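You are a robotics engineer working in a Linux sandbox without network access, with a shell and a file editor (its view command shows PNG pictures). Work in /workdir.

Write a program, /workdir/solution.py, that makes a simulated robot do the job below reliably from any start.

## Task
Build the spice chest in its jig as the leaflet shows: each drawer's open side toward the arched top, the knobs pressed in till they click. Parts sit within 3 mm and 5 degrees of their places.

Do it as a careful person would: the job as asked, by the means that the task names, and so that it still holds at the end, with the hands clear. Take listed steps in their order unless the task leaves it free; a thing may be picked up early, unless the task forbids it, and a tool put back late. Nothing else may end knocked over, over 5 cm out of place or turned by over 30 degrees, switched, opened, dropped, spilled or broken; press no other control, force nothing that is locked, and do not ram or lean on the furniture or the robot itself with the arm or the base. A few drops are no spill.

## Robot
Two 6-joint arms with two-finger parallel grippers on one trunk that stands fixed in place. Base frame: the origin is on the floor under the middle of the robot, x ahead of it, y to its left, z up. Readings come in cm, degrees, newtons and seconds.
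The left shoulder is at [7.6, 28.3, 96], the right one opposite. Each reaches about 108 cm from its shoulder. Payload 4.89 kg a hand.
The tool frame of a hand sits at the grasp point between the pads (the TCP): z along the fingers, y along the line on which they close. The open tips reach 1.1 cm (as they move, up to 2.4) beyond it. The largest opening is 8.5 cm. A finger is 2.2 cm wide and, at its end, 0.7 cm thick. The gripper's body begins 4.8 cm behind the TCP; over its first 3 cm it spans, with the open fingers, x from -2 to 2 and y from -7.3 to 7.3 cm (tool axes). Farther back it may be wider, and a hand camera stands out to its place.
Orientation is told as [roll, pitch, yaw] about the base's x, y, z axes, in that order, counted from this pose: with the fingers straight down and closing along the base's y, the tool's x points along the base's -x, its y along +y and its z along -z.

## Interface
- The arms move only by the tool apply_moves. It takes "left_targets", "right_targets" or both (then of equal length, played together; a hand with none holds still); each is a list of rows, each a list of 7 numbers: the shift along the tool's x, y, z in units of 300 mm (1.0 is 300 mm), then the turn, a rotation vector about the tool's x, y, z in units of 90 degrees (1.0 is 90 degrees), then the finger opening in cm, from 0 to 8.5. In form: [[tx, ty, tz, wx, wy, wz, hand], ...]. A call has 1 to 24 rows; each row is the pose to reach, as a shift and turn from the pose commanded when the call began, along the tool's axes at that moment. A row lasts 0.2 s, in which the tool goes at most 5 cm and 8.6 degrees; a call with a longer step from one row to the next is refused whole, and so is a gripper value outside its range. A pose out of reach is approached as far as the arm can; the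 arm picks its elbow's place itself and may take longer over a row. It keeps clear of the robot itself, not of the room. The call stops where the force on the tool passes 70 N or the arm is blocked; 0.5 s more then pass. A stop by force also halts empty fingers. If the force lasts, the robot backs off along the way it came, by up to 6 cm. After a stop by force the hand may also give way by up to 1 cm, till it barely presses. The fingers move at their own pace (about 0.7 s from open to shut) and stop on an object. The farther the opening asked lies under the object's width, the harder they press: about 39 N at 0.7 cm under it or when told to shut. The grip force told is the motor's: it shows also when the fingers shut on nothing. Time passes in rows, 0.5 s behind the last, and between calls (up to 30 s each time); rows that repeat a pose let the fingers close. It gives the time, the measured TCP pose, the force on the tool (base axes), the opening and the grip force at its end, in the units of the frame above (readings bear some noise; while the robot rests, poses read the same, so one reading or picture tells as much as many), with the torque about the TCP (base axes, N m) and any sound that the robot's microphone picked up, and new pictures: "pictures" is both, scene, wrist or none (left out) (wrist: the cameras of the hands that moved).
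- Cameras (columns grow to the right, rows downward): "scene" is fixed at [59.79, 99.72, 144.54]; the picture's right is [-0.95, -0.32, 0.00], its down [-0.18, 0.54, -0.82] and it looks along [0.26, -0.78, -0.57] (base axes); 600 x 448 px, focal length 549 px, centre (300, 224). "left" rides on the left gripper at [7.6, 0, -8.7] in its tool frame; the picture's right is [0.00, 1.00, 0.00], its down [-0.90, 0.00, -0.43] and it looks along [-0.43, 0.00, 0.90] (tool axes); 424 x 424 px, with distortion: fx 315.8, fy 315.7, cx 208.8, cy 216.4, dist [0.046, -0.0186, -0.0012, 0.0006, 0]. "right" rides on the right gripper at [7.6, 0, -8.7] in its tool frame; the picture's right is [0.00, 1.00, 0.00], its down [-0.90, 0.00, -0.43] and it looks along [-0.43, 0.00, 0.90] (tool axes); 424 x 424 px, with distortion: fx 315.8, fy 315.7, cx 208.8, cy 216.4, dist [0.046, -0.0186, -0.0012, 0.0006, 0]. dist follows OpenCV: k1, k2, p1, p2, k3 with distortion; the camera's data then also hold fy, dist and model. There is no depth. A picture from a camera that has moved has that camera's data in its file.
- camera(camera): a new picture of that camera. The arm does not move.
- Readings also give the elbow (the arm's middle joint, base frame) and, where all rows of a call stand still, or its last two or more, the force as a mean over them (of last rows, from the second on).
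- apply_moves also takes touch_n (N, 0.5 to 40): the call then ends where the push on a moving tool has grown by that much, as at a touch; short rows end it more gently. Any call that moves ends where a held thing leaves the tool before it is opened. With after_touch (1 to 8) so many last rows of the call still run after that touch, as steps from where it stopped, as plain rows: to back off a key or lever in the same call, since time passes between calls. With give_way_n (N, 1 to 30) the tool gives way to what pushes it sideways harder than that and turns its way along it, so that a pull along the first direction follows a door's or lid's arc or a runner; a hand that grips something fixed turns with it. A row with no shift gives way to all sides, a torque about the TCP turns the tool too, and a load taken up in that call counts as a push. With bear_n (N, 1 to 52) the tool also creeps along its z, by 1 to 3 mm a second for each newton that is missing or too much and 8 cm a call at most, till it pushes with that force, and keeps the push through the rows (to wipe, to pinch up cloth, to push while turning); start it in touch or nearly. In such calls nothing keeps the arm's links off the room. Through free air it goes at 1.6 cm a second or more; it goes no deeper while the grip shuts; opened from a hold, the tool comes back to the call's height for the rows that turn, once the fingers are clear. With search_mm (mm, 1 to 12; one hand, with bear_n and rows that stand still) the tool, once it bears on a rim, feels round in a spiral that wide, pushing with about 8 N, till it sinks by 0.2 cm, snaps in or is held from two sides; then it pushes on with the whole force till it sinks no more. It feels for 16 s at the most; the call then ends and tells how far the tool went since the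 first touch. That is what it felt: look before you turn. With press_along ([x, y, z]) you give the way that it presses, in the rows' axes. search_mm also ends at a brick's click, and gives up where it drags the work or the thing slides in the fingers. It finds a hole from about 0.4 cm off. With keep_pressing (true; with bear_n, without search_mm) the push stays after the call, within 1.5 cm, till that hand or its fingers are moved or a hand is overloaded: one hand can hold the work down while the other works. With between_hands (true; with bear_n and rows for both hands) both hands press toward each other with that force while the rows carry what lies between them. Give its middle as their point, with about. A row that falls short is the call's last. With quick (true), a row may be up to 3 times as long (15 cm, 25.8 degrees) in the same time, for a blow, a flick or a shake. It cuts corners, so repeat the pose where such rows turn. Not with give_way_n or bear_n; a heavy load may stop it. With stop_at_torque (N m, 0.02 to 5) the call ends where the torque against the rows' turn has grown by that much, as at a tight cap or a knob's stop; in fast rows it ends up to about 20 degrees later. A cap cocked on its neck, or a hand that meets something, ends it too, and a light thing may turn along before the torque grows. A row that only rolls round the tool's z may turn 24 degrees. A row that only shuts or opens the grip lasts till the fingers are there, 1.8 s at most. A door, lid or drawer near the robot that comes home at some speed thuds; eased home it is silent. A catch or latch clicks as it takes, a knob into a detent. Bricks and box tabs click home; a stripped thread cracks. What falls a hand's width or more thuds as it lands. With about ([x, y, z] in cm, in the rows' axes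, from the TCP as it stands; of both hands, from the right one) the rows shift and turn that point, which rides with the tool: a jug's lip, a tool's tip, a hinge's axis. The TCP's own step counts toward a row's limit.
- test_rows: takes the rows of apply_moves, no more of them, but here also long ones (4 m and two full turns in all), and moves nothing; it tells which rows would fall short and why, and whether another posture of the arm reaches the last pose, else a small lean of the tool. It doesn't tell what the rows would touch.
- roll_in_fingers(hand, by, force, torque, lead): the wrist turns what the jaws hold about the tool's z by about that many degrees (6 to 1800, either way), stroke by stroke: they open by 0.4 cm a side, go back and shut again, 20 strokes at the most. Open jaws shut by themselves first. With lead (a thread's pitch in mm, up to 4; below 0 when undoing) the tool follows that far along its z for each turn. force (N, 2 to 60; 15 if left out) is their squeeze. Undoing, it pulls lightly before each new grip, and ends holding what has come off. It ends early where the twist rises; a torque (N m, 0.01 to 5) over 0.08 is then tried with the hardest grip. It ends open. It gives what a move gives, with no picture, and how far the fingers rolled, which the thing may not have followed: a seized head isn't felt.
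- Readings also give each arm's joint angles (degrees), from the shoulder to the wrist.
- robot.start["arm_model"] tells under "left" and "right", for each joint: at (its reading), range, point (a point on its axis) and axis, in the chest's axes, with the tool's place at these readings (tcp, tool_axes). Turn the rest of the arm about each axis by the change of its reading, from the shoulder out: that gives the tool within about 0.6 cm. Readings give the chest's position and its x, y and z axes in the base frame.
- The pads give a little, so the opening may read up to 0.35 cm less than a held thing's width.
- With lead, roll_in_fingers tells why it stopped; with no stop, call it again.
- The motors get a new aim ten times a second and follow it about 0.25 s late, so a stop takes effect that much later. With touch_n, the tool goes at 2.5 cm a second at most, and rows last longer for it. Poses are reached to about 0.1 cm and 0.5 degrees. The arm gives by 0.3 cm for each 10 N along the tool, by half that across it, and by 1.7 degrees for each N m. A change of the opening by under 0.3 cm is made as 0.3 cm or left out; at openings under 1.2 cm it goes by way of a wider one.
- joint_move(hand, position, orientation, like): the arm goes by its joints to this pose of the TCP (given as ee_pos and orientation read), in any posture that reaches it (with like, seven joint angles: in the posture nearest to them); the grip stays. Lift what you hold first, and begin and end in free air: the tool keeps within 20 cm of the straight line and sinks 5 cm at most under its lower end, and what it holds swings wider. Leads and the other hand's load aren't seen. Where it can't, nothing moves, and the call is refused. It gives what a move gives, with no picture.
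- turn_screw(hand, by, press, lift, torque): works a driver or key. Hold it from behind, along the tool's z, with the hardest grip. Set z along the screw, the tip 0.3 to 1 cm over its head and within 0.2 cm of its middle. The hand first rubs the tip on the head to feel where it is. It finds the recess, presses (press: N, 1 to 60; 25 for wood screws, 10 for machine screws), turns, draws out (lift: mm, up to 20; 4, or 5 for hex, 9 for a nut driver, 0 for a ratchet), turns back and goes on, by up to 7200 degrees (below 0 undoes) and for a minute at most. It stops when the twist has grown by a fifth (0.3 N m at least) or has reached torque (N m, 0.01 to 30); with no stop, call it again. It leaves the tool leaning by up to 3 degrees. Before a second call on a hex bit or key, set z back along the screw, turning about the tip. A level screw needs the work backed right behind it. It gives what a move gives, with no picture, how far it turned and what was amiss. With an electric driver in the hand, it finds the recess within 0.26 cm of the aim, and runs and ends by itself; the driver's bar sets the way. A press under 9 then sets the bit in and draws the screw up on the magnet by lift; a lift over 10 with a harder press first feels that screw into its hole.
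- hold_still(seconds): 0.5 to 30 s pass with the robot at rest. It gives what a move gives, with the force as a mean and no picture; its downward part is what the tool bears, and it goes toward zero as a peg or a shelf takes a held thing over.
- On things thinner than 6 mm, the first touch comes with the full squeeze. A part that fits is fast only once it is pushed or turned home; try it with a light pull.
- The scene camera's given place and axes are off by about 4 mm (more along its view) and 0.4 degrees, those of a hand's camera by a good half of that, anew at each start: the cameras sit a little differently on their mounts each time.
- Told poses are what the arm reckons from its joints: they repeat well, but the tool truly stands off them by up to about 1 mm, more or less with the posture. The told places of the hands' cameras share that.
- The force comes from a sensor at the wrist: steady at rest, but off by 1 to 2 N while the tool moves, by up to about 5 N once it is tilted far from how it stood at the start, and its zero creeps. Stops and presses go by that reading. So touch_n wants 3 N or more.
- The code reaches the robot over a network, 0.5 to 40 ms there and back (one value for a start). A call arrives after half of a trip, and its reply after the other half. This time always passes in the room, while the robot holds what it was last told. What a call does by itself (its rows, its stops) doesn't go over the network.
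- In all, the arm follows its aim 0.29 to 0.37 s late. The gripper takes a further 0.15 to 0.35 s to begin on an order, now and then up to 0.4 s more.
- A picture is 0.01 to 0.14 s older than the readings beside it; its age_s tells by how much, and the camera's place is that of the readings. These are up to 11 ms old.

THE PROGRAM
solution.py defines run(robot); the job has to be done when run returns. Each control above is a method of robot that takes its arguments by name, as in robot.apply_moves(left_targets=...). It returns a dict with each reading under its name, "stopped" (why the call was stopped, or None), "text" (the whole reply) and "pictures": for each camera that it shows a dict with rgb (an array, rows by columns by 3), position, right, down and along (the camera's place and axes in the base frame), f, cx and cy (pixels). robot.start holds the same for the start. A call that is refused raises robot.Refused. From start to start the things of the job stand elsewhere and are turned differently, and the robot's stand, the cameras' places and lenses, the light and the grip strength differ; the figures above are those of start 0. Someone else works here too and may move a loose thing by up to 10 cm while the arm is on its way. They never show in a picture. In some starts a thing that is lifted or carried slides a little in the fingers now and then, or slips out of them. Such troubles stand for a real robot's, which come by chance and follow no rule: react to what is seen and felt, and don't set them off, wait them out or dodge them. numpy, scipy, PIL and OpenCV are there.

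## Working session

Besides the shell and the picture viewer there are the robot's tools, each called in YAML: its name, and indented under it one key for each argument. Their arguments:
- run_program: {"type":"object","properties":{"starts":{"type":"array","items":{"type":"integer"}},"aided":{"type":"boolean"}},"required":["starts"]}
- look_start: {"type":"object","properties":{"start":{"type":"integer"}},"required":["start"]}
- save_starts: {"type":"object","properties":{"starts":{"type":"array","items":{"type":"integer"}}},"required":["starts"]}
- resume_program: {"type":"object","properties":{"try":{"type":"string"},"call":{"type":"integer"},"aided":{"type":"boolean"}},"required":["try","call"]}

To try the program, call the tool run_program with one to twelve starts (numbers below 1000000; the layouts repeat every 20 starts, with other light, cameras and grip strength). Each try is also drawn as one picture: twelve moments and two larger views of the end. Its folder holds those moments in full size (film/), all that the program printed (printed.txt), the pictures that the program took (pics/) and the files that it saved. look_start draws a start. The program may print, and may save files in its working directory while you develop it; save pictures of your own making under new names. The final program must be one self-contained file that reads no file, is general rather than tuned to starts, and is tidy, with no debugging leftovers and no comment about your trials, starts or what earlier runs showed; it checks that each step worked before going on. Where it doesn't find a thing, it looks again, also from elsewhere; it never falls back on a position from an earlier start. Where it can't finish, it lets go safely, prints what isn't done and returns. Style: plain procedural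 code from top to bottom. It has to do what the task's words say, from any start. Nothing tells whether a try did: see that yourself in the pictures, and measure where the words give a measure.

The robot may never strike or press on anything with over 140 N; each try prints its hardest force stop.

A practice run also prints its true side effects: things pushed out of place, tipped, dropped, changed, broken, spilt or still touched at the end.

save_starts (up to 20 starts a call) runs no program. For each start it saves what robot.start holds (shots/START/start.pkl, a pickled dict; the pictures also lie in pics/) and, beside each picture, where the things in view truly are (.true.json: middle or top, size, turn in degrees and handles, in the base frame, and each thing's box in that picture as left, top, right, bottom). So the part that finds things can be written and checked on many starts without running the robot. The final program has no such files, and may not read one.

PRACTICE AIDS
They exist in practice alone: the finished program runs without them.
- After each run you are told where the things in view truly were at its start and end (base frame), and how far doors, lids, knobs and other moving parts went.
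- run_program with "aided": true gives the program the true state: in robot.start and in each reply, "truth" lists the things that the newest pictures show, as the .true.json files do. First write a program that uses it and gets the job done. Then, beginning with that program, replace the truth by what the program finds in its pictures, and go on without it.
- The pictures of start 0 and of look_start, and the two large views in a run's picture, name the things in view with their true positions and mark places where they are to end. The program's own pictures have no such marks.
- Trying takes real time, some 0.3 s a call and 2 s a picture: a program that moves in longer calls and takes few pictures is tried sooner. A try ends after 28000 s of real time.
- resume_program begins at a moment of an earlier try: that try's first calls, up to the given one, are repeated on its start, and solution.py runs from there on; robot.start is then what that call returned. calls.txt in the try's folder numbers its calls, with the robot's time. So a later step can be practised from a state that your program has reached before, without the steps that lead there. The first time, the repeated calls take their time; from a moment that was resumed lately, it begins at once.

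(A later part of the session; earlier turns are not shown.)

```bash
cd /workdir/dev; cat p8_steps.py
```

```text
# ---------------------------------------------------------------- taking parts and setting them in

CELLS = [(x, y) for x in (2.85, -2.85) for y in (7.7, 0.0, -7.7)]
KNOB_RISE = 1.6
# The leaflet's steps: the kind of part, and its places as x, y and heading in the back board's axes.
STEPS = [("side", [(0, SIDE_Y, 180)]), ("side", [(0, -SIDE_Y, 0)]),
         ("end", [(END_X, 0, 90)]), ("end", [(-END_X, 0, -90)]), ("shelf", [(0, 0, 90), (0, 0, -90)]),
         ("divider", [(0, DIVIDER_Y, 0), (0, DIVIDER_Y, 180)]), ("divider", [(0, -DIVIDER_Y, 0), (0, -DIVIDER_Y, 180)]),
         ("drawer", [(x, y, -90) for x, y in CELLS]), ("knob", [(x, y, 0) for x, y in CELLS])]


def open_places():
    """The kind of part and the free places of the first step that is not done."""
    for kind, spots in STEPS:
        height = CHEST_HEIGHT + KNOB_RISE * (kind == "knob")
        places = [shift(x, y, height) @ turn(Z, yaw) for x, y, yaw in spots if (kind, x, y) not in S["placed"]]
        if places:
            return kind, places
    return None, []


def footprint(part, pose):
    half = np.abs(pose[:2, :3]) @ part["hull"][1]
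    return pose[:2, 3] - half, pose[:2, 3] + half


def seat_of(part, place):
    """Where the part belongs, given how the boards that guide it truly stand; place is in the back board's axes."""
    if part["kind"] == "knob":
        holes = [other["pose"][:3, 3] for other in S["placed"].values() if other["kind"] == "drawer"]
        hole = min(holes, key=lambda hole: np.linalg.norm(hole - (S["back"]["pose"] @ place)[:3, 3]))
        return shift(*hole) @ shift(z=KNOB_RISE) @ turn(Z, heading(place))
    low, high = footprint(part, place)
    rows, wants = list(np.diag([0.3, 0.3, 3.0])), [0.0] * 3
    for other in S["placed"].values():
        other_low, other_high = footprint(other, other["place"])
        a, b = np.maximum(low - 0.25, other_low), np.minimum(high + 0.25, other_high)
        if other is not part and other["kind"] in BOARDS and np.all(a < b):
            for point in (0.8 * a + 0.2 * b, 0.2 * a + 0.8 * b):
                moved = carry(inverse(S["back"]["pose"]) @ other["pose"] @ inverse(other["place"]), (*point, CHEST_HEIGHT))
                x, y = point - place[:2, 3]
                weight = 1 / np.maximum(b - a, 0.5)
                rows += [weight[0] * np.array([1, 0, -y]), weight[1] * np.array([0, 1, x])]
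                wants += list(weight * (moved[:2] - point))
    x, y, yaw = np.linalg.lstsq(np.array(rows), wants, rcond=None)[0]
    return S["back"]["pose"] @ shift(x, y) @ place @ turn(Z, np.degrees(yaw))


def with_part(room, part, pose):
    middle, half = part["hull"]
    return np.vstack([room[0], [inverse(pose @ middle)]]), np.vstack([room[1], half]), room[2]


def board_grasp(part, seat):
    """The least awkward hold on a board's top edge that suits both where it stands and its seat, or None."""
    room = obstacles("left", [part, "unseen"])
    at_rack, at_seat = with_part(room, part, part["pose"]), with_part(room, part, seat)
    offsets = {"divider": (2.85, -2.85), "side": (0, 2.9, -2.9)}.get(part["kind"], (0, 1.8, -1.8, 6, -6, 8, -8))
    options = [(abs(tilt) / 12 + abs(offset) / 3 + 1.2 * (1.5 - depth) + abs(lean), tilt, offset, depth, flip, lean)
               for tilt in range(-48, 49, 4) for offset in offsets
               for depth in (1.5, 1.0, 0.3, -0.4) for flip in (0, 180) for lean in (0, 2, 4, 5, 6, 7, 8, 9, 10)]
    away = np.sign(part["pose"][:3, 1] @ (part["pose"][:3, 3] - S["shoulder"]["left"]))
    slot = shift(z=4.5)
    for _, tilt, offset, depth, flip, lean in sorted(options):
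        grasp = shift(offset, 0, -depth) @ turn(Y, tilt) @ turn(Z, flip) @ DOWN
        tool = part["pose"] @ inverse(slot) @ turn(X, away * lean) @ slot @ grasp
        if tool[2, 2] < -0.45 and joints_of("left", tool, 13.0) is not None and joints_of("left", lifted(seat @ grasp, 10.0), 15.0) is not None and all(
                clearance("left", pose, width, space, ignore_other=True) > 0.15 - 0.02 * lean
                for pose, width, space in ((tool, 2.4 + 0.04 * lean, at_rack), (seat @ grasp, 2.2, at_seat), (lifted(seat @ grasp, 10.0), 1.0, room))):
            dbg("grasp", part["kind"], "tilt", tilt, "offset", offset, "depth", depth, "flip", flip, "lean", lean)  #DBG
            return grasp, inverse(part["pose"]) @ tool, 2.4 + 0.04 * lean
    return None


def check_held(hand):
    part = S["held"][hand]
    if opening(hand) < 0.5 or part["bound for"] is not None and abs(opening(hand) - part["width"]) > 0.45:
        raise Trouble(f"the {part['kind']} is not rightly in the fingers")


def close_on(hand, part, grasp, wide):
    """Looks at the part once more from just above, and closes the fingers on it."""
    kind = part["kind"]
    back = shift(*upward(part["pose"] @ grasp) * (2.0 if kind == "knob" else 4.2))
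    set_grip(hand, wide)
    travel(hand, drawn_back(hand, back @ part["pose"] @ grasp, 1.5 if kind == "knob" else 2.3))
    before = part["pose"]  #DBG
    there = refit([look(hand)], part, 0.45, (-2, 0, 2), 15, min(0.57, 0.7 * part["score"]))
    dbg("before pick", kind, hand, part["score"], part["seen"], (part["pose"] - before)[:3, 3], rotvec(part["pose"] @ inverse(before)))  #DBG
    if not there:
        lose(part)
        raise Trouble(f"the {kind} is not where it was")
    if kind == "knob":
        part["pose"] = min(same_poses(kind, part["pose"]), key=lambda pose: apart(pose @ grasp, S["command"][hand])[1])
    tool = part["pose"] @ grasp
    if settle(hand, line(S["command"][hand], back @ tool, 1.0) + line(back @ tool, tool, 0.45), touch_n=7.0):
        dbg("met", S["reading"]["stopped"], force(hand), (tool_pose(hand) - tool)[:3, 3])  #DBG
        settle(hand, line(S["command"][hand], back @ tool, 0.5))
        lose(part)
        raise Trouble("the fingers met something on their way down")
    set_grip(hand, 0.0)
    dbg("gripped", opening(hand), force(hand), torque(hand), (tool_pose(hand) - tool)[:3, 3])  #DBG
    return tool


def take(hand, part, grasp, width, place=None, approach=None, wide=None):
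    """Takes the part up, bound for that place or for none. The fingers may come at it from a slightly other pose."""
    tool = close_on(hand, part, grasp if approach is None else approach, wide or open_width(width))
    part.update({"grasp": grasp, "width": width - 0.1, "bound for": place, "taken from": part["pose"], "passed": 0})
    S["held"][hand] = part
    check_held(hand)
    out = shift(*upward(tool) * (3.0 if part["kind"] == "drawer" else 2.0)) @ tool
    ups = [drawn_back(hand, out, height) for height in ((0.5, 1.5, 3.0, 5.0, 8.5) if part["kind"] == "knob" else (8.5,))]
    up = next((pose for pose in ups if clearance(hand, pose, 0.0, obstacles(hand), load_points(hand)) > 0.6), ups[-1])
    stopped = settle(hand, line(tool, out, 0.5) + line(out, up, 1.5), touch_n=15.0)
    dbg("lifted", stopped, opening(hand), force(hand))  #DBG
    if stopped:
        raise Trouble(f"the {part['kind']} is caught")
    check_held(hand)


def let_go(hand):
    set_grip(hand, open_width(opening(hand)))
    S["held"][hand] = None
    tool = S["command"][hand]
    settle(hand, line(tool, drawn_back(hand, shift(*upward(tool) * 1.5) @ tool, 4.0), 1.2))


def put_down(hand, pose):
    """Sets the held part down on the bench till it touches."""
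    tool = pose @ S["held"][hand]["grasp"]
    travel(hand, lifted(tool, 4.0))
    check_held(hand)
    stopped = play(hand, line(lifted(tool, 4.0), lifted(tool, 0.5), 0.45) + [lifted(tool, z) for z in (0.3, 0.15, 0.05, 0, 0, 0)], touch_n=4.0)
    dbg("put down", stopped is not None, tool[:3, 3], (tool_pose(hand) - tool)[:3, 3], force(hand))  #DBG
    let_go(hand)


def send_on(hand):
    """Binds a board that is due, and held well enough by its top edge, for its place."""
    part, (kind, places) = S["held"][hand], open_places()
    if part["kind"] == kind and kind in BOARDS and part["grasp"][2, 2] < -0.66 and abs(part["grasp"][0, 3]) < 0.7 * BOARDS[kind][0]:
        part["bound for"] = min(places, key=lambda place: strain(hand, seat_of(part, place) @ part["grasp"]))


def hand_over(giver):
    """Passes a board to the other hand, which takes it by its top edge."""
    part, taker, options = S["held"][giver], OTHER[giver], []
    part["passed"] += 1
    for bother, grasp, width in board_holds(part):
        balls = [np.c_[carry(pose, some[:, :3]), some[:, 3]] for pose, some in ((grasp, hand_balls(3.0)), (part["grasp"], hand_balls(8.5)))]
        if can_stand(grasp) and bother < 4.0 and ball_gap(*balls) > 0.5:
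            level = turn(Y, 90) @ inverse(frame(part["hull"][0][:3, 3], grasp[:3, 2] + part["grasp"][:3, 2]))
            for yaw in range(0, 360, 15):
                pose = shift(73.0, 0.0, 97.0) @ turn(Z, yaw) @ level
                options.append((bother / 2 + strain(giver, pose @ part["grasp"]) + strain(taker, pose @ grasp), pose, grasp, width))
    rooms = {hand: obstacles(hand, [part]) for hand in OTHER}
    for cost, pose, grasp, width in sorted([option for option in options if option[0] < np.inf], key=lambda option: option[0]):
        tools = {giver: pose @ part["grasp"], taker: pose @ grasp}
        above = lifted(shift(*upward(tools[taker]) * 4.2) @ tools[taker], 2.3)
        gaps = [ball_gap(arm_balls(giver, tools[giver], S["grip"][giver]), balls) if balls is not None else -1.0
                for balls in (arm_balls(taker, tools[taker], 3.0), arm_balls(taker, above, 3.0))]
        if gaps[0] > 0.5 and gaps[1] > 2.5 and all(clearance(hand, tools[hand], 8.5, rooms[hand], ignore_other=True) > 1.0 for hand in OTHER):
            dbg("hand over", giver, cost, grasp[:3, 3], grasp[:3, 2], gaps)  #DBG
            travel(giver, tools[giver])
            check_held(giver)
            close_on(taker, part, grasp, 3.0)
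            if abs(opening(taker) - width) > 0.45:
                let_go(taker)
                raise Trouble("the second hand missed the board")
            set_grip(giver, open_width(opening(giver)))
            S["held"].update({giver: None, taker: part})
            part.update(grasp=grasp, width=width - 0.1)
            settle(giver, line(tools[giver], tools[giver] @ shift(z=-7.0), 1.0))
            send_on(taker)
            return travel(giver, rest_pose(giver))
    raise Trouble("the board cannot be passed to the other hand")


def put_aside(hand):
    """Sets the held part down on a free spot: a board on its edge and a knob on its side, as far as the hold allows."""
    part, room = S["held"][hand], obstacles(hand)
    stances, options = [(0.0, part["pose"], 0.0)], []
    if part["kind"] in BOARDS:
        if not can_stand(part["grasp"]) and not part["passed"]:
            return hand_over(hand)
        stances = [(0.0, np.eye(4) if can_stand(part["grasp"]) else part["taken from"], 0.0)]
    if part["kind"] == "knob":
        rolled = [turn(part["pose"][:3, :3] @ part["grasp"][:3, 1], angle) @ part["pose"] for angle in range(-90, 91, 15)]
        stances = [(12 * pose[2, 2] ** 2 + gap, pose, gap) for pose in rolled for gap in (0.0, 0.6, 1.2)]
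    spots = free_spots(part)
    for bother, stance, gap in stances:
        middle, half = hull_of(dict(part, pose=stance))
        stance = shift(*((np.abs(middle[2, :3]) @ half + gap) * Z - middle[:3, 3])) @ stance
        options += [(bother + strain(hand, pose @ part["grasp"]) + unhandy + apart(pose, part["pose"])[1] / 200, pose)
                    for unhandy, spot in spots for yaw in range(-180, 180, 15) for pose in [shift(*spot) @ turn(Z, yaw) @ stance]]
    for cost, pose in sorted(options, key=lambda option: option[0]):
        lying = dict(part, pose=pose)
        middle, half = hull_of(lying)
        if (cost < np.inf and middle[0, 3] - np.abs(middle[0, :3]) @ half > 62.0 and gap_round(lying, ("bench", part)) > 2.4
                and clearance(hand, lifted(pose @ part["grasp"], 0.3 * (part["kind"] != "knob")), open_width(opening(hand)), room, ignore_other=True) > 0.0):
            put_down(hand, pose)
            return lose(part)
    if part["kind"] in BOARDS and part["passed"] < 3:
        return hand_over(hand)
    raise Trouble(f"there is no room to put the {part['kind']} down")


def renew(views):
    """Takes the pictures again; each keeps what has been learnt of its camera's true place."""
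    views[:] = [dict(look(view["name"]), nudge=view["nudge"]) for view in views]
    return views


def measure_held(hand, views):
    """Fits the held part and the chest to the same pictures, and learns how the part sits in the fingers."""
    part, tool = S["held"][hand], tool_pose(hand)
    closing = part["grasp"][:3, 1]
    square = np.round(closing) if part["kind"] != "knob" else unit(closing * (1, 1, 0))
    part["pose"] = tool @ inverse(turn(np.degrees(np.cross(closing, square))) @ part["grasp"])
    before = part["pose"]  #DBG
    chest = [S["back"], *S["placed"].values()]
    far, swing, grain, good = {"knob": (0.6, 5.0, 0.1, 0.62), "drawer": (1.5, 2.5, 0.15, 0.72)}.get(part["kind"], (1.8, 1.2, 0.15, 0.62))
    part["spread"] = spread(0.3, 0.15, 0.3, 0.15, 3 * swing, 0.2, part["grasp"])
    pivot, stayed, slid = tool @ shift(z=1.0), dict(part), dict(part)
    fit([dict(view) for view in views], [stayed], (4, 3, 2), chest, loose=0.8)
    for swings in (np.arange(-6, 7) * swing, np.arange(-90, 91, 2 * swing)):
        poses = [lifted(pivot @ turn(Y, angle) @ inverse(pivot) @ part["pose"], -sag * far / 1.8) for angle in swings for sag in range(5)]
        search(views, slid, chest, poses, (unit(np.cross(tool[:3, 1], Z)) * far, Z * far / 3.6), grain)
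        fit([dict(view) for view in views], [slid], (4, 3, 2), chest, loose=0.8)
        if max(stayed["score"], slid["score"]) > good:
            break
    part["pose"] = (slid if slid["score"] > stayed["score"] + 0.02 + apart(slid["pose"], part["pose"])[1] / 900 else stayed)["pose"]
    fit(views, [part, *chest], (4, 3, 2, 1.5), loose=0.8)
    step = inverse(before) @ part["pose"]  #DBG
    dbg("held", part["score"], part["seen"], step[:3, 3], rotvec(step), stayed["score"], slid["score"], [round(b["score"], 1) for b in chest if b["seen"] > 30 and b["score"] < 0.7])  #DBG
    if part["score"] < (0.6 if part["kind"] == "knob" else 0.4):
        raise Trouble(f"the {part['kind']} in the fingers was not made out")
    earlier, part["grasp"] = part["grasp"], inverse(part["pose"]) @ tool
    if apart(earlier, part["grasp"])[1] > 14.0:
        raise Trouble(f"the {part['kind']} has turned in the fingers")


def watch(hand, part, seat, entry):
    """Brings the other hand's camera to where it sees the held part meet its place."""
    watcher, kind = OTHER[hand], part["kind"]
    booked = [lifted(seat, z) @ part["grasp"] for z in (DROP if kind == "drawer" else 0, entry + 1)]
    target = carry(lifted(seat, entry + 0.4) @ part["hull"][0], (0, 0, -part["hull"][1][2]))
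    side = -1 if watcher == "left" else 1
    best = {"knob": 50, "drawer": 40}.get(kind, 65 if abs(seat[0, 0]) > 0.7 else 15)
    yaws = side * np.array(sorted(range(-20, 101, 10), key=lambda yaw: abs(yaw - best)))
< truncated lines 252-266 >
...""How far above its seat a part meets its guides."""
    return {"side": 0.7, "knob": 0.9}.get(kind, CHEST_HEIGHT)


def set_in(hand):
    """Lowers the held part into its place, as far as the fingers can go with it, and lets go."""
    part = S["held"][hand]
    place, entry, lowest = part["bound for"], entry_of(part["kind"]), {"drawer": DROP, "knob": 0.2}.get(part["kind"], 0.0)
    seat = seat_of(part, place)
    if min(clearance(hand, lifted(seat, z) @ part["grasp"], part["width"] + 1.0, obstacles(hand), ignore_other=True) for z in (lowest, entry + 1.5)) < -0.4:
        part["bound for"] = None
        return put_aside(hand)
    part.update((in_any_light if part["kind"] == "drawer" else against_chest)(part["kind"], part["pose"]))
    travel(hand, drawn_back(hand, lifted(seat, entry) @ part["grasp"], 3.0 if part["kind"] == "knob" else 4.2))
    check_held(hand)
    views = watch(hand, part, seat, entry) + [look(hand)]
    measure_held(hand, views)
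    for attempt, (dx, dy) in enumerate([(0, 0), (0, 0.03), (0, -0.06), (0.06, 0), (-0.06, 0), (0, 0.08)]):
        hover = lifted(seat_of(part, place), entry + 0.7) @ part["grasp"]
        settle(hand, line(S["command"][hand], lifted(hover, 0.6), 1.0) + [lifted(hover, 0.3), hover], touch_n=6.0)
        check_held(hand)
        free, free_torque = force(hand), torque(hand)
        measure_held(hand, renew(views))
        seat = seat_of(part, place)
        miss = inverse(lifted(seat, entry + 0.7)) @ part["pose"]  #DBG
        dbg("aim off", miss[:3, 3], rotvec(miss), "seat", (inverse(S["back"]["pose"]) @ seat)[:3, 3])  #DBG
        tool = seat @ shift(dx, dy) @ part["grasp"]
        way = [lifted(tool, entry + z) for z in (0.5, 0.3, 0.15, 0, -0.1, -0.2, -0.3, -0.4, -0.5, -0.5, -0.5, -0.5)]
        stopped = play(hand, way, touch_n=12.0)
        push, twisting = force(hand) - free, (torque(hand) - free_torque) @ tool[:3, 1]
        miss = inverse(lifted(seat, entry - 0.5)) @ part["pose"]  #DBG
        dbg("probe", attempt, stopped, push, twisting, miss[:3, 3], rotvec(miss))  #DBG
        check_held(hand)
        if not stopped and push[2] < 2.2 and abs(twisting) < 0.2:
            if entry > 2.0:
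                stopped = settle(hand, line(way[-1], lifted(tool, entry - 1.3), 0.3), touch_n=6.0)
                measure_held(hand, renew(views))
                miss = inverse(lifted(seat, entry - 1.3)) @ part["pose"]  #DBG
                dbg("inside", stopped is not None, miss[:3, 3], rotvec(miss), force(hand) - free)  #DBG
                tool = seat_of(part, place) @ part["grasp"]
                play(hand, [lifted(tool, entry - 1.3)] * 2)
            way = line(S["command"][hand], lifted(tool, lowest + 0.2), 0.35) + [lifted(tool, lowest + z) for z in (0.1, 0, 0, 0, 0)]
            stopped = play(hand, way, touch_n=7.0)
            dbg("down", stopped is not None, (inverse(seat) @ part["pose"])[:3, 3], force(hand) - free, torque(hand) - free_torque)  #DBG
            let_go(hand)
            S["views"] = renew(views)
            return note_placed(part, place)
        settle(hand, line(S["command"][hand], lifted(tool, entry + 1.2), 0.5))
    raise Trouble(f"the {part['kind']} does not go in")


def fingertip_poses(point):
    """Poses in which shut fingers have their lowest edge at the point, as (hand, pose), the handiest first."""
    options = []
    for hand, tilt, turned, flip in itertools.product(OTHER, range(0, 46, 5), (0, -20, 20, -45, 45, -70, 70, 90), (0, 180)):
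        stance = shift(*point) @ turn(Z, bearing(hand, point) + turned) @ turn(Y, -tilt) @ turn(Z, flip) @ DOWN
        tool = stance @ shift(1.1 * np.sign(np.round(stance[2, 0], 3)), 0, -tip_reach(0.0))
        distance, angle = apart(tool, S["command"][hand])
        options.append((strain(hand, tool) + tilt / 8 + distance / 30 + angle / 200 + (turned / 45) ** 4, hand, tool))
    return [(hand, tool) for cost, hand, tool in sorted(options, key=lambda option: option[0]) if cost < np.inf]


def press(point, newtons):
    """Presses straight down on a point with shut fingers. Returns how much lower it is felt to lie after that."""
    for hand, tool in fingertip_poses(point):
        if clearance(hand, lifted(tool, 1.5), 0.0, obstacles(hand), ignore_other=True) > 0.5:
            set_grip(hand, 0.0)
            travel(hand, lifted(tool, 1.5))
            way = [lifted(tool, z) for z in (1.1, 0.7, 0.4, *np.linspace(0.2, -0.8 - newtons / 18, 21))]
            stopped = play(hand, way, touch_n=newtons)
            dbg("press", hand, rotvec(tool @ inverse(DOWN)), stopped is not None, (tool_pose(hand) - tool)[:3, 3], force(hand), S["heard"])  #DBG
            sunk = (tool - tool_pose(hand))[2, 3] - 0.03 * force(hand)[2]
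            settle(hand, line(S["command"][hand], drawn_back(hand, tool, 3.0), 1.0))
            return sunk
    raise Trouble("no hand can press there")


def measure_seated(part, views):
    """Measures how a part stands in its place: its highest point and how far that is over where it belongs, or None twice."""
    chest = [S["back"]] + [other for other in S["placed"].values() if other is not part]
    seat = seat_of(part, part["place"])
    if part["kind"] != "knob":
        heights = np.r_[0, np.arange(0.15, max(part["pose"][2, 3] - seat[2, 3], 0) + 0.7, 0.15)]
        tilts = (0,) if part["kind"] == "drawer" or heights[-1] < 1 else (0, -1, 1, -2, 2)
        search(views, part, chest, [lifted(seat, z) @ turn(Y, tilt) for z in heights for tilt in tilts], (0.15 * X,), 0.15)
    part["spread"] = spread(0.1, 0.1, 0.2, 1.0, 0.5, 0.5)
    fit(views, [part, *chest], (4, 3, 2, 1.5), loose=0.8)
    part["spread"] = SEATED
    miss = inverse(S["back"]["pose"] @ part["place"]) @ part["pose"]  #DBG
    dbg("PLACED", part["kind"], part["place"][:2, 3], part["score"], part["seen"], miss[:3, 3], rotvec(miss))  #DBG
    if part["score"] < 0.5 or part["seen"] < 25:
        return None, None
    reach = {"knob": 0.0, "drawer": 1.8}.get(part["kind"], part["hull"][1][0] - 3.0)
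    tops = carry(part["pose"], [(end * reach, 0, 0) for end in (1, -1)])
    top = tops[np.argmax(tops[:, 2])]
    return top + 0.7 * Z * (part["kind"] == "knob"), top[2] - seat[2, 3]


def chest_views(point, change=0):
    """A picture from each hand of this point of the chest."""
    yaws = np.roll([45, 60, 30, 15], change)
    views = [look_at(hand, point, 26.0, INWARD[hand] * yaws, np.roll((45, 55, 35), change)) for hand in OTHER]
    return [view for view in views if view]


def note_placed(part, place):
    part.update(against_chest(part["kind"], part["pose"]), place=place, sure=False)
    S["placed"][(part["kind"], *place[:2, 3])] = part
    S["heard"] = ""


def note_loose(part):
    del S["placed"][(part["kind"], *part.pop("place")[:2, 3])]
    part.update(make(part["kind"], part["pose"]), clicked=False)


def make_sure(part):
    """Sees to it that a part is right down in its place, and a knob clicked in."""
    pushes, unseen = [28.0, 34.0, 40.0, 40.0], 0
    while True:
        views, S["views"] = S["views"] or chest_views(part["pose"][:3, 3], unseen), []
        top, proud = measure_seated(part, views)
        if top is None:
            unseen += 1
            if unseen > 2:
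                note_loose(part)
                lose(part)
                raise Trouble(f"the {part['kind']} was not made out in its place")
        elif proud < 0.15 and (part["kind"] != "knob" or part.get("clicked")) or proud < 0.25 and not pushes:
            break
        elif not pushes:
            note_loose(part)
            raise Trouble(f"the {part['kind']} does not go home")
        else:
            sunk = press(top, pushes.pop(0))
            dbg("sunk", sunk, proud)  #DBG
            part["clicked"] = "snap" in S["heard"] or "click" in S["heard"]
            if part["clicked"] if part["kind"] == "knob" else proud - sunk < 0.1 and len(pushes) < 3:
                part["pose"] = lifted(part["pose"], -proud)
                break
    part["sure"], S["mishaps"] = True, 0
    checkpoint(str(len(S["placed"])))  #DBG


# ---------------------------------------------------------------- fetching parts

def slides(part, pose):
    """Level pushes on the sides of a part in this pose, as (start, move, pose after it). It comes to lie flat where there is room."""
    middle, half = hull_of(dict(part, pose=pose))
    up = np.argmax(np.abs(middle[2, :3]))
    flat = turn(Rotation.align_vectors(Z, middle[:3, up] * np.sign(middle[2, up]))[0].as_rotvec(degrees=True)) @ shift(*-middle[:3, 3]) @ pose
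    for axis, sign in itertools.product(np.delete(range(3), up), (1, -1)):
        along = sign * middle[:3, axis]
        way, start = unit(along * (1, 1, 0)), middle[:3, 3] - half[axis] * along + (0.35 - half[up]) * Z
        for far in np.arange(0.5, 20.1, 0.5):
            spot = middle[:3, 3] + far * way
            moved = [lifted(shift(*spot[:2], ground(spot[None])[0] + half[up]) @ flat, 0.3), shift(*far * way + (far * max(along[2], 0) + 0.3) * Z) @ pose]
            moved = [lifted(after, -0.3) for after in moved if gap_round(dict(part, pose=after), [part]) > -0.05]
            if not moved or spot[0] < min(66.0, middle[0, 3]):
                break
            if far in (2.0, 3.5, 5.0, 6.5, 8.0, 12.0, 16.0, 20.0):
                yield start - 1.8 * way, far * way, moved[0]


def useful_pushes(part, ways):
    """Pushes that bring the part to where it can be taken, at once or after a pull toward the robot, as (start, move), the best first."""
    options = []
    for start, move, pose in slides(part, part["pose"]):
        pulls = sorted([(pull, after) for _, pull, after in slides(part, pose) if pull[0] < -3.0], key=lambda entry: entry[0][0])
        for bother, after in [(0.0, pose)] + [(12.0 + 0.2 * np.linalg.norm(pull), after) for pull, after in pulls[:1]]:
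            costs = [cost for cost, _ in usable(part, after, ways=ways).values()]
            if costs:
                options.append((min(costs) - np.log(len(costs)) + 0.5 * np.linalg.norm(move) + bother, start, unit(move) * min(np.linalg.norm(move), 10.0)))
                break
    dbg("pushes", [(round(cost, 1), move[:2].round(1)) for cost, _, move in sorted(options, key=lambda option: option[0])[:6]])  #DBG
    return [option[1:] for option in sorted(options, key=lambda option: option[0])]


def push_free(part, ways):
    """Pushes the part along with shut fingers, if that helps. Returns whether it was tried."""
    for start, move in useful_pushes(part, ways):
        rooms = {hand: (obstacles(hand), obstacles(hand, [part])) for hand in OTHER}
        for hand, tool in fingertip_poses(start):
            goal = shift(*move + 0.9 * unit(move)) @ tool
            checks = [(lifted(tool, z), 0) for z in (0, 2, 4)] + [(pose, 1) for pose in line(tool, goal, 2.0)]
            if all(clearance(hand, pose, 0.0, rooms[hand][k], ignore_other=True) > 0.15 for pose, k in checks):
                set_grip(hand, 0.0)
                travel(hand, lifted(tool, 4.0))
                if not settle(hand, line(S["command"][hand], tool, 0.45), touch_n=5.0):
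                    play(hand, line(tool, goal, 0.4), touch_n=8.0)
                    part["pose"] = shift(*move) @ part["pose"]
                dbg("pushed", hand, tool[:3, 3], move, (tool_pose(hand) - tool)[:3, 3], force(hand), S["reading"]["stopped"])  #DBG
                back = shift(*-0.5 * unit(move)) @ S["command"][hand]
                settle(hand, [back] + line(back, drawn_back(hand, back, 7.0), 1.0))
                return True
    return False


def take_board(part):
    """Takes a standing board by its top edge; if it is due, for the place that needs the least turn. Returns whether there is a hold."""
    kind, places = open_places()
    place = min(places, key=lambda place: apart(S["back"]["pose"] @ place, part["pose"])[1])
    hold = board_grasp(part, seat_of(part, place))
    if hold:
        take("left", part, hold[0], 2 * BOARDS[part["kind"]][1], place if part["kind"] == kind else None, *hold[1:])
    return hold is not None


def make_room(part):
    """Takes up a board that stands close in front of the part, one of its own kind if there is one. Returns whether it did."""
    offsets = [(other, (hull_of(part)[0] - hull_of(other)[0])[:3, 3]) for other in loose() if other["kind"] in BOARDS]
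    others = [other for other, offset in offsets if offset[0] > 1.0 and np.linalg.norm(offset) < 14.0]
    return any(map(take_board, sorted(others, key=lambda other: (other["kind"] != part["kind"], -other["pose"][0, 3]))))


def take_anyhow(part):
    """Takes the part in any hold at all, so as to put it aside; if there is none, pushes it to where there is, or clears the way."""
    ways = board_holds(part) if part["kind"] in BOARDS else rough_holds(part)
    picks = usable(part, part["pose"], ways=ways) if ways else {}
    S["mishaps"] += 1
    if picks:
        hand, number = min(picks, key=lambda key: picks[key][0])
        part["pose"] = picks[hand, number][1]
        dbg("plan rough", part["kind"], hand, part["pose"][:3, 3], picks[hand, number][0], ways[number][2])  #DBG
        take(hand, part, *ways[number][1:])
        send_on(hand)
    elif ways and push_free(part, ways):
        lose(part)
    elif not make_room(part):
        lose(part)
        raise Trouble(f"the {part['kind']} cannot be taken as it lies")


def fetch_board(kind, places):
    """Takes up the board that has to be turned least for its place; one that has fallen goes first."""
    boards = [part for part in loose(kind) if part.get("fallen")] or loose(kind)
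    part = min(boards, key=lambda part: min(apart(S["back"]["pose"] @ place, part["pose"])[1] for place in places))
    if not take_board(part):
        take_anyhow(part)


def fetch(kind, places):
    """Takes up a drawer or a knob for one of the places or, if no hold suits that, brings it to lie better."""
    _, part, place = pairing(loose(kind), places)[0]
    part = inspect(part)
    place = next((place for _, other, place in pairing(loose(kind), places) if other is part), place)
    picks, seats = usable(part, part["pose"]), {} if part.get("doubt") else seat_holds(part, place)
    key, rest = best_of(picks, seats)[1], None
    if key is None:
        key, rest = resting_place(part, picks, seats)
    if key is None:
        return take_anyhow(part)
    hand, (_, grasp, width) = key[0], holds(kind)[key[1]]
    part["pose"] = picks[key][1]
    dbg("plan", kind, hand, part["pose"][:3, 3], "tilt", np.degrees(np.arccos(-(part["pose"] @ grasp)[2, 2])), np.degrees(np.arccos(-grasp[2, 2])), "camera up", grasp[2, 0], width, "via", None if rest is None else rest[:3, 3], place[:2, 3])  #DBG
    if rest is None:
        spin = heading(seats[key][1]) - heading(place) if kind == "knob" else 0.0
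        take(hand, part, grasp, width, place @ turn(Z, spin))
    else:
        S["mishaps"] += 1
        take(hand, part, grasp, width)
        put_down(hand, rest)
```

```bash
cd /workdir/dev; cat p7_holds.py p3_fit.py
```

```text
# ---------------------------------------------------------------- choosing holds

DROP = 3.1


def holds(kind):
    """Ways to hold a drawer or a knob: how awkward it is, the tool's pose in the part's axes, the part's width."""
    ways = []
    for tilt, flip in itertools.product(np.arange(-180, 180, 7.5), (0, 180)):
        stance = turn(Y, tilt) @ turn(Z, flip) @ DOWN
        if kind == "drawer":
            middle = shift(z=-1.5 if abs(tilt) < 90 else 1.5 - DRAWER[2])
            ways += [(bother, middle @ turn(Z, yaw) @ stance @ shift(z=0.9 - tip_reach(width)), width)
                     for bother, yaw, width in ((0.0, 90, 2 * DRAWER[0]), (0.8, 0, 2 * DRAWER[1]))]
        elif tilt >= 0:
            spots = [(0.0, 0, 0.85), (0.3, 0.48, 0.62), (0.3, -0.48, 0.62)] + [(2.0, x, 0.25) for x in (0.55, -0.55) if tilt > 120]
            ways += [(bother, stance @ shift(x, 0, z - tip_reach(2.0)), 2.0) for bother, x, z in spots]
    return ways


def same_poses(kind, pose):
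    """A knob looks the same however it is turned about its peg: the turns at which fingers can close on it level."""
    if kind != "knob":
        return [pose]
    if abs(pose[2, 2]) > 0.85:
        return [pose @ turn(Z, spin) for spin in range(0, 360, 15)]
    return [pose @ turn(Z, np.degrees(np.arctan2(pose[2, 1], pose[2, 0])))]


def strain(hand, tool):
    """How awkward a tool pose is for the arm."""
    joints = joints_of(hand, tool, 15.0) if tool[2, 2] < -0.45 else None
    if joints is None:
        return np.inf
    return (np.degrees(np.arccos(min(1, -tool[2, 2]))) / 40) ** 2 + 3 * np.exp((10 - joints[2]) / 12) + (joints[4] / 55) ** 4 + (joints[5] / 150) ** 4


def open_width(width):
    return min(8.5, width + 1.4)


def rough_holds(part):
    """Holds askew to the part as it lies, or only on its near end, which will do to move it to a better spot."""
    ways, standard = [], holds(part["kind"])
    lying = same_poses(part["kind"], part["pose"])[0]
    moves = [(0, 0), (0.5, 0), (-0.5, 0)] + [(x, z) for x in (0, 1.5, -1.5) for z in (1.5, 3.0, 4.0)] * (part["kind"] == "drawer")
    for skew in range(-75, 91, 15):
        askew = inverse(lying) @ spun(dict(part, pose=lying), skew)
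        for bother, grasp, width in standard:
            for x, z in moves if (lying @ askew @ grasp)[2, 2] < -0.45 else ():
                tool = askew @ grasp @ shift(x, 0, -z)
                points = carry(inverse(tool), part["edges"][:, :3])
                between = points[(np.abs(points[:, 0]) < 1.4) & (points[:, 2] < 3.0), 1]
                pinched = points[(np.abs(points[:, 0]) < 1.0) & (points[:, 2] < tip_reach(width) - 0.4), 1]
                if len(pinched) and np.ptp(between) < 7.8 and (not z or np.ptp(pinched) > np.ptp(between) - 0.5):
                    ways.append((bother + 2 * abs(np.sin(np.radians(2 * skew))) + 2 * abs(x) + 2 * z,
                                 tool @ shift(0, (between.max() + between.min()) / 2), np.ptp(between)))
    return ways


def board_holds(part):
    """Holds on a board however it lies: by its faces at any edge, or across its width."""
    (middle, size), (length, half, height), ways = part["hull"], BOARDS[part["kind"]], []
    for tilt, flip, along in itertools.product(range(-60, 61, 15), (0, 180), (0, 0.3, -0.3, 0.6, -0.6, 0.8, -0.8, 0.95, -0.95)):
        rims = [(turn(Y, 90 * k), size[::2][k % 2], size[::2][1 - k % 2]) for k in range(4)]
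        tips = [(1.2 * (3 - depth), way @ shift(along * span, 0, reach - depth), 2 * half) for way, span, reach in rims for depth in (3, 2, 1)]
        tips += [(abs(tilt) / 15 + 6 * abs(above), turn(X, face) @ shift(along * length, 0, above - half + 1.1 * abs(np.sin(np.radians(tilt)))), height)
                 for face in (90, -90) for above in (-0.3, 0.15, 0.45) if abs(tilt) < 50]
        for bother, tip, width in tips:
            grasp = middle @ tip @ turn(Y, tilt) @ turn(Z, flip) @ DOWN @ shift(z=-tip_reach(width))
            balls = hand_balls(open_width(width))
            if np.all(box_gaps(carry(grasp, balls[:, :3]), inverse(middle)[None], size[None]) > balls[:, 3] + 0.1):
                ways.append((bother + 4 * abs(along) + abs(tilt) / 45 + 8 * (not can_stand(grasp)), grasp, width))
    return ways


def can_stand(grasp):
    """Whether a board in this hold can be stood on its lower edge."""
    return grasp[2, 2] < -0.49


def usable(part, pose, rise=0.0, among=None, ways=None):
    """The holds that an arm can take on the part in this pose, and that much higher, as {(hand, number): (cost, pose)}."""
    poses, found = same_poses(part["kind"], pose)[:1 if ways else None], {}
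    ways = ways or holds(part["kind"])
    rooms = {hand: obstacles(hand, [part]) for hand in OTHER}
    for hand, number in itertools.product(OTHER, range(len(ways))) if among is None else among:
        bother, grasp, width = ways[number]
        costs = [strain(hand, pose @ grasp) for pose in poses]
        for best in np.argsort(costs)[:8]:
            tool = poses[best] @ grasp
            if costs[best] < np.inf and joints_of(hand, lifted(tool, rise), 12.0) is not None and all(
                    clearance(hand, shift(*z * upward(tool)) @ tool, w, rooms[hand], ignore_other=True) > 0.05
                    for z, w in ((0, open_width(width)), (0, width), (3, open_width(width)))):
                found[hand, number] = costs[best] + bother / 2 + 0.3 * S["mishaps"] * S["dice"].random(), poses[best]
                break
    return found


def seat_holds(part, place, among=None):
    """The holds with which the part can be set into its place and let go there."""
    low, rise = (DROP, CHEST_HEIGHT - DROP + 1.0) if part["kind"] == "drawer" else (0.3, 2.0)
    return {key: (cost, lifted(pose, -low)) for key, (cost, pose) in usable(part, lifted(seat_of(part, place), low), rise, among).items()}


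def best_of(first, second):
    """The cost and the key of the cheapest hold that is in both collections."""
    return min([(first[key][0] + second[key][0], key) for key in first if key in second], default=(np.inf, None))


def pairing(parts, places):
    """Shares the places out so that few parts need a second hold. Returns (cost, part, place), the easiest first."""
    picks = [usable(part, part["pose"]) for part in parts]
    seats = [seat_holds(parts[0], place, set().union(*picks)) for place in places]
    costs = np.array([[min(best_of(pick, seat)[0], 20.0) if pick else 50.0 for seat in seats] for pick in picks])
    dbg("pairing", costs.round(0).tolist())  #DBG
    return sorted([(costs[i, j], parts[i], places[j]) for i, j in zip(*linear_sum_assignment(costs))], key=lambda entry: entry[0])


def free_spots(part):
    """Places on the bench with room all round, as (how unhandy it is, place)."""
    spots = carry(S["back"]["pose"], [(x, y, -BACK_TOP) for x in np.arange(-18, 16, 3.0) for y in np.arange(-51, 52, 3.0)])
    backs, halves, _ = obstacles("left", [part, "bench"])
    room, best = (4.0, (-15, 20, 0)) if part["kind"] in BOARDS else (np.linalg.norm(part["hull"][1][:2]) + 3.5, (-3, -22, 0))
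    spots = spots[box_gaps(spots + 0.5 * Z, backs, halves) > room]
    chosen = []
    for spot in spots[np.argsort(np.linalg.norm(spots - carry(S["back"]["pose"], best), axis=1))]:
        if all(np.linalg.norm(spot - other) > 7 for other in chosen):
            chosen.append(spot)
    return [(0.05 * order + 4 * exposure(spot + 10.0 * Z), spot) for order, spot in enumerate(chosen[:16])]


def easiest(among, pose, ways):
    """The least cost of these holds on a part in this pose, by the arm's reach alone."""
    return min([cost + strain(hand, pose @ ways[n][1]) for (hand, n), (cost, _) in among.items()], default=np.inf)


def resting_place(part, picks, seats):
    """Where to put the part down with one of the picks: where a hold for its seat can take it, or else one that can stand it upright."""
    ways, spots = holds(part["kind"]), free_spots(part)
    uprights = {(hand, n): (bother / 2 + 3 * (1 + grasp[2, 2]), None) for hand in OTHER for n, (bother, grasp, _) in enumerate(ways) if grasp[2, 2] < -0.49}
    stances = [way for _, group in rests(part["kind"]) for way in group if way[2, 2] > -0.1 and (part["kind"] != "knob" or way[2, 2] < 0.5)]
    for nexts, stance in itertools.product([seats, uprights] if picks else [], stances):
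        options = []
        for (unhandy, spot), yaw in itertools.product(spots, range(0, 360, 15)):
            pose = same_poses(part["kind"], shift(*spot) @ turn(Z, yaw) @ stance)[0]
            cost = easiest(picks, pose, ways)
            if cost < np.inf:
                options.append((cost + easiest(nexts, pose, ways) + unhandy + 0.2 * S["mishaps"] * S["dice"].random(), pose))
        for cost, pose in sorted(options, key=lambda option: option[0])[:60]:
            if cost < np.inf:
                key = best_of(picks, usable(part, lifted(pose, 0.05), 4.0, picks))[1]
                if key and usable(part, pose, 4.0, nexts):
                    return key, pose
    return None, None
# ---------------------------------------------------------------- fitting shapes to pictures

# Colour weights (red, green, blue) under which one side of an edge is the brighter.
BRIGHT, DARK, EITHER, UNUSED = (0.5, 0.3, 0.2), (0.0, -0.6, -0.4), (0.0,) * 3, (np.nan,) * 3
REDDER, DEEPER, CREAMER, BROWNER = (1.0, -0.7, -0.1), (0.5, -1.0, 0.0), (1.0, 0.0, -0.7), (1.0, -1.0, -0.3)


def box(low, high, pose=np.eye(4)):
    """A box as (pose of its middle, half sizes)."""
    low, high = np.minimum(low, high).astype(float), np.maximum(low, high).astype(float)
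    return pose @ shift(*(low + high) / 2), (high - low) / 2


def tip_reach(width):
    """How far the finger tips stand beyond the TCP at this opening."""
    return np.sqrt(5.715 ** 2 - (width / 2 - 0.6) ** 2) - 3.3


def hand_boxes(tool, width):
    tip = tip_reach(width)
    boxes = [box((-2.0, -7.3, -7.8), (2.0, 7.3, -4.8), tool), box((-4.2, -4.2, -28.0), (4.2, 4.2, -7.8), tool)]
    for side in (1, -1):
        boxes.append(box((-1.15, side * width / 2, tip - 4.0), (1.15, side * (width / 2 + 0.8), tip), tool))
        boxes.append(box((-1.5, side * (width / 2 + 0.5), -4.8), (1.5, side * (width / 2 + 2.6), tip - 2.2), tool))
    return boxes


def hidden(origin, points, boxes, margin):
    """Which points are screened from the origin by one of the boxes."""
    screened, batch = np.zeros(len(points), bool), max(1, 20000 // (len(points) + 1))
    for first in range(0, len(boxes), batch):
        poses, halves = (np.array(column) for column in zip(*boxes[first:first + batch]))
        start = (origin - poses[:, None, :3, 3]) @ poses[:, :3, :3]
        way = (points - origin) @ poses[:, :3, :3] + 1e-9
        a, b = (-halves[:, None] - margin - start) / way, (halves[:, None] + margin - start) / way
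        enter, leave = np.minimum(a, b).max(2), np.maximum(a, b).min(2)
        screened |= ((enter < leave) & (enter < 1) & (leave > 0)).any(0)
    return screened


def edge(start, end, face, beside, crease, outline, gap=0.3):
    """Points along an edge between two faces, which are given by their normals.

    Each row holds the point, the edge's direction, both normals and two sets of colour weights: under the
    first the first face is brighter than the second, under the other the body is brighter than what is behind it.
    """
    way = np.subtract(end, start, dtype=float)
    length = np.linalg.norm(way)
    inset = min(0.15, length * 0.35)
    return np.array([[*(start + way * at / length), *(way / length), *face, *beside, *crease, *outline]
                     for at in np.linspace(inset, length - inset, max(2, int(length / gap) + 1))])


def rim(corners, face, crease, outline, gap=0.3):
    """The edges of a face with square corners to its neighbours; they run counterclockwise round its material."""
    corners = np.asarray(corners, float)
    return np.vstack([edge(a, b, face, np.cross(unit(b - a), face), crease, outline, gap)
                      for a, b in zip(corners, np.roll(corners, -1, 0))])


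def oblong(x0, x1, y0, y1, z):
    return [(x0, y0, z), (x1, y0, z), (x1, y1, z), (x0, y1, z)]


def boxes_of(bodies):
    return [(body["pose"] @ pose, half) for body in bodies for pose, half in body["boxes"]]


def outline_of(view, body, screens):
    """The body's edge points that show: their numbers, pixels, directions across the edge and colour weights."""
    pose, edges = body["pose"], body["edges"]
    camera = camera_pose(view)
    points = carry(pose, edges[:, :3])
    along, face, beside = (edges[:, k:k + 3] @ pose[:3, :3].T for k in (3, 6, 9))
    sight = camera[:3, 3] - points
    sight /= np.linalg.norm(sight, axis=1)[:, None]
    first, second = (sight * face).sum(1), (sight * beside).sum(1)
    crease = np.minimum(first, second) > 0.1
    colours = np.where(crease[:, None], edges[:, 12:15], edges[:, 15:18])
    pixels = project(view, points)
    size = np.array(view["rgb"].shape[1::-1])
    index = np.flatnonzero(~np.isnan(colours[:, 0]) & (crease | (first * second < 0)) & (-sight @ camera[:3, 2] > 0.5)
                           & (np.abs((sight * along).sum(1)) < 0.97) & np.all((pixels > 4) & (pixels < size - 5), 1))
    beyond = points - 5.0 * sight * (body["kind"] == "knob")
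    for ends, boxes, margin in ((beyond, boxes_of([body]), -0.04), (beyond, view["blockers"], 0.08), (points, screens, 0.08)):
        index = index[~hidden(camera[:3, 3], ends[index], boxes, margin)]
    inward = np.where(crease[:, None], -beside + face * (face * beside).sum(1)[:, None], -face - beside)[index]
    points, pixels = points[index], pixels[index]
    tangent = project(view, points + 0.02 * along[index]) - pixels
    across = tangent[:, ::-1] * (1, -1) / np.linalg.norm(tangent, axis=1)[:, None]
    across *= np.sign(((project(view, points + 0.02 * inward) - pixels) * across).sum(1))[:, None]
    return index, pixels, across, colours[index]


def contrast(slope, colours):
    """The strength of colour steps under each point's weights; without weights, any step counts."""
    return np.where(colours.any(-1), (slope * colours).sum(-1), np.linalg.norm(slope, axis=-1) * 0.6)


def find_edges(view, body, screens, reach):
    """Looks across each visible edge point for its edge in the picture."""
    index, pixels, across, colours = outline_of(view, body, screens)
    offsets = np.arange(-reach - 2.5, reach + 2.51, 0.5)
    spots = pixels[:, None] + offsets[None, :, None] * across[:, None]
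    profile = sum(sample(view["rgb"], spots + side * across[:, None, ::-1] * (1, -1)) for side in (-1.2, 0, 1.2)) / 3
    strength = contrast((profile[:, 3:-1] - profile[:, 1:-3]) * 0.6 + (profile[:, 4:] - profile[:, :-4]) * 0.3, colours[:, None])
    offsets = offsets[2:-2]
    peak = (strength[:, 1:-1] >= strength[:, :-2]) & (strength[:, 1:-1] > strength[:, 2:])
    best = 1 + np.argmax(peak * np.sqrt(np.maximum(strength[:, 1:-1], 0)) / (1 + (offsets[1:-1] / reach) ** 2), 1)
    rows = np.arange(len(best))
    low, top, high = (strength[rows, best + k] for k in (-1, 0, 1))
    at = offsets[best] + 0.25 * np.clip((high - low) / np.maximum(2 * top - low - high, 1e-6), -1, 1)
    weight = peak[rows, best - 1] * np.clip((top - 4.0) / 12.0, 0, 1)
    return index, pixels + at[:, None] * across, across, weight


def slopes(view, point, grain):
    """The picture's change of colour along its rows and columns, blurred by about that many cm at the point."""
    blur = np.clip(np.round(1.4 * grain * view["lens"][0, 0] / np.linalg.norm(point - view["told"][:3, 3])) / 2, 0.5, 6.0)
    if blur not in view["slopes"]:
        soft = cv2.GaussianBlur(view["rgb"], (0, 0), blur)
        view["slopes"][blur] = [cv2.Sobel(soft, -1, *order, scale=0.3 * np.hypot(blur, 1.0)) for order in ((1, 0), (0, 1))]
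    return view["slopes"][blur]


def search(views, body, others, poses, spans, grain):
    """Puts the body where most of its edges lie on edges of the pictures, and returns each pose's best score.

    Each of the poses is tried on a grid of that grain, which reaches out both ways along each of the spans.
    """
    steps = [np.outer(np.arange(-count, count + 1) * grain, unit(span)) for span in spans for count in [round(np.linalg.norm(span) / grain)]]
    shifts = np.array([sum(parts) for parts in itertools.product(*steps)])
    screens, scores = boxes_of(others), np.zeros((len(poses), len(shifts)))
    for view in views:
        images = slopes(view, poses[0][:3, 3], grain)
        for pose, row in zip(poses, scores):
            index, _, across, colours = outline_of(view, dict(body, pose=pose), screens)
            if len(index):
                spots = project(view, carry(pose, body["edges"][index, :3]) + shifts[:, None]).astype(np.float32)
                slope = sum(cv2.remap(image, spots, None, cv2.INTER_LINEAR) * across[:, k, None] for k, image in enumerate(images))
                strength = np.maximum(contrast(slope, colours), 0)
                sight = unit(carry(inverse(pose), view["told"][:3, 3]))
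                row += (strength / (strength + 15.0) - 0.25) @ np.linalg.norm(np.cross(body["edges"][index, 3:6], sight), axis=1)
    best, where = np.unravel_index(np.argmax(scores), scores.shape)
    body["pose"] = shift(*shifts[where]) @ poses[best]
    return scores.max(1)


def spread(x, y, z, roll, pitch, yaw, axes=np.eye(4)):
    """Weights that let a pose stray by about so much along and about the given axes."""
    both = np.kron(np.eye(2), axes[:3, :3])
    return both @ np.diag(np.array([x, y, z, *np.radians([roll, pitch, yaw])]) ** -2.0) @ both.T


def share(hits):
    return hits[:, 0].sum() / max(hits[:, 1].sum(), 1)


def fit(views, bodies, reaches, others=(), loose=0.3, mounts=()):
    """Moves the bodies, and a little the cameras, till the bodies' outlines lie on the pictures' edges.

    A body's "spread" says how far it may stray, in its own axes, from where it was at first. Each body
    gets a "score": the share of its visible outline that has found an edge close by. Its "hits" count,
    for each outline point, the pictures in which it found one and those in which it showed.
    """
    blocks = [(body, "pose", body["pose"], body["spread"]) for body in bodies]
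    blocks += [(view, "nudge", np.eye(4), spread(0.1, 0.1, 0.1, 0.15, 0.15, 0.15) / loose ** 2) for view in views]
    blocks += [(S["mount"], name, np.eye(4), spread(0.25, 0.25, 0.3, 0.3, 0.3, 0.3)) for name in mounts]
    for reach in reaches:
        screens = [boxes_of([other for other in (*bodies, *others) if other is not body]) for body in bodies]
        found = [(v, b, find_edges(view, body, screens[b], reach)) for v, view in enumerate(views) for b, body in enumerate(bodies)]
        for _ in range(3):
            matrix = block_diag(*[block[3] for block in blocks])
            pull = -matrix @ np.concatenate([untwist(inverse(first) @ owner[key]) for owner, key, first, _ in blocks])
            for body in bodies:
                body["hits"] = np.zeros((len(body["edges"]), 2))
            for v, b, (index, targets, across, weight) in found:
                if not len(index):
                    continue
                view, body = views[v], bodies[b]
                relative = inverse(camera_pose(view)) @ body["pose"]
                own = body["edges"][index, :3]
                local = carry(relative, own)
                pixels = to_pixels(view, local)
                miss = ((targets - pixels) * across).sum(1)
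                gradient = np.stack([((to_pixels(view, local + 1e-3 * e) - pixels) * across).sum(1) * 1e3 for e in np.eye(3)], 1)
                turned = gradient @ relative[:3, :3]
                by_camera = -np.c_[gradient, np.cross(local, gradient)]
                parts = [(b, np.c_[turned, np.cross(own, turned)]), (len(bodies) + v, by_camera)]
                if view["name"] in mounts:
                    parts.append((len(bodies) + len(views) + mounts.index(view["name"]), by_camera))
                columns = np.concatenate([np.arange(6) + 6 * k for k, _ in parts])
                jacobian = np.hstack([part for _, part in parts])
                trust = 2.0 * weight / (1 + (miss / max(0.35, 0.3 * reach)) ** 2) ** 2 / max(1.0, reach / 2) ** 2
                matrix[np.ix_(columns, columns)] += jacobian.T @ (jacobian * trust[:, None])
                pull[columns] += jacobian.T @ (miss * trust)
                body["hits"][index] += np.c_[(np.abs(miss) < np.maximum(0.8, 22.0 / local[:, 2])) & (weight > 0.1), np.ones(len(index))]
            for (owner, key, _, _), step in zip(blocks, np.linalg.solve(matrix, pull).reshape(-1, 6)):
                owner[key] = owner[key] @ twist(step)
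    for body in bodies:
        body["score"], body["seen"] = share(body["hits"]), body["hits"][:, 1].sum()
```

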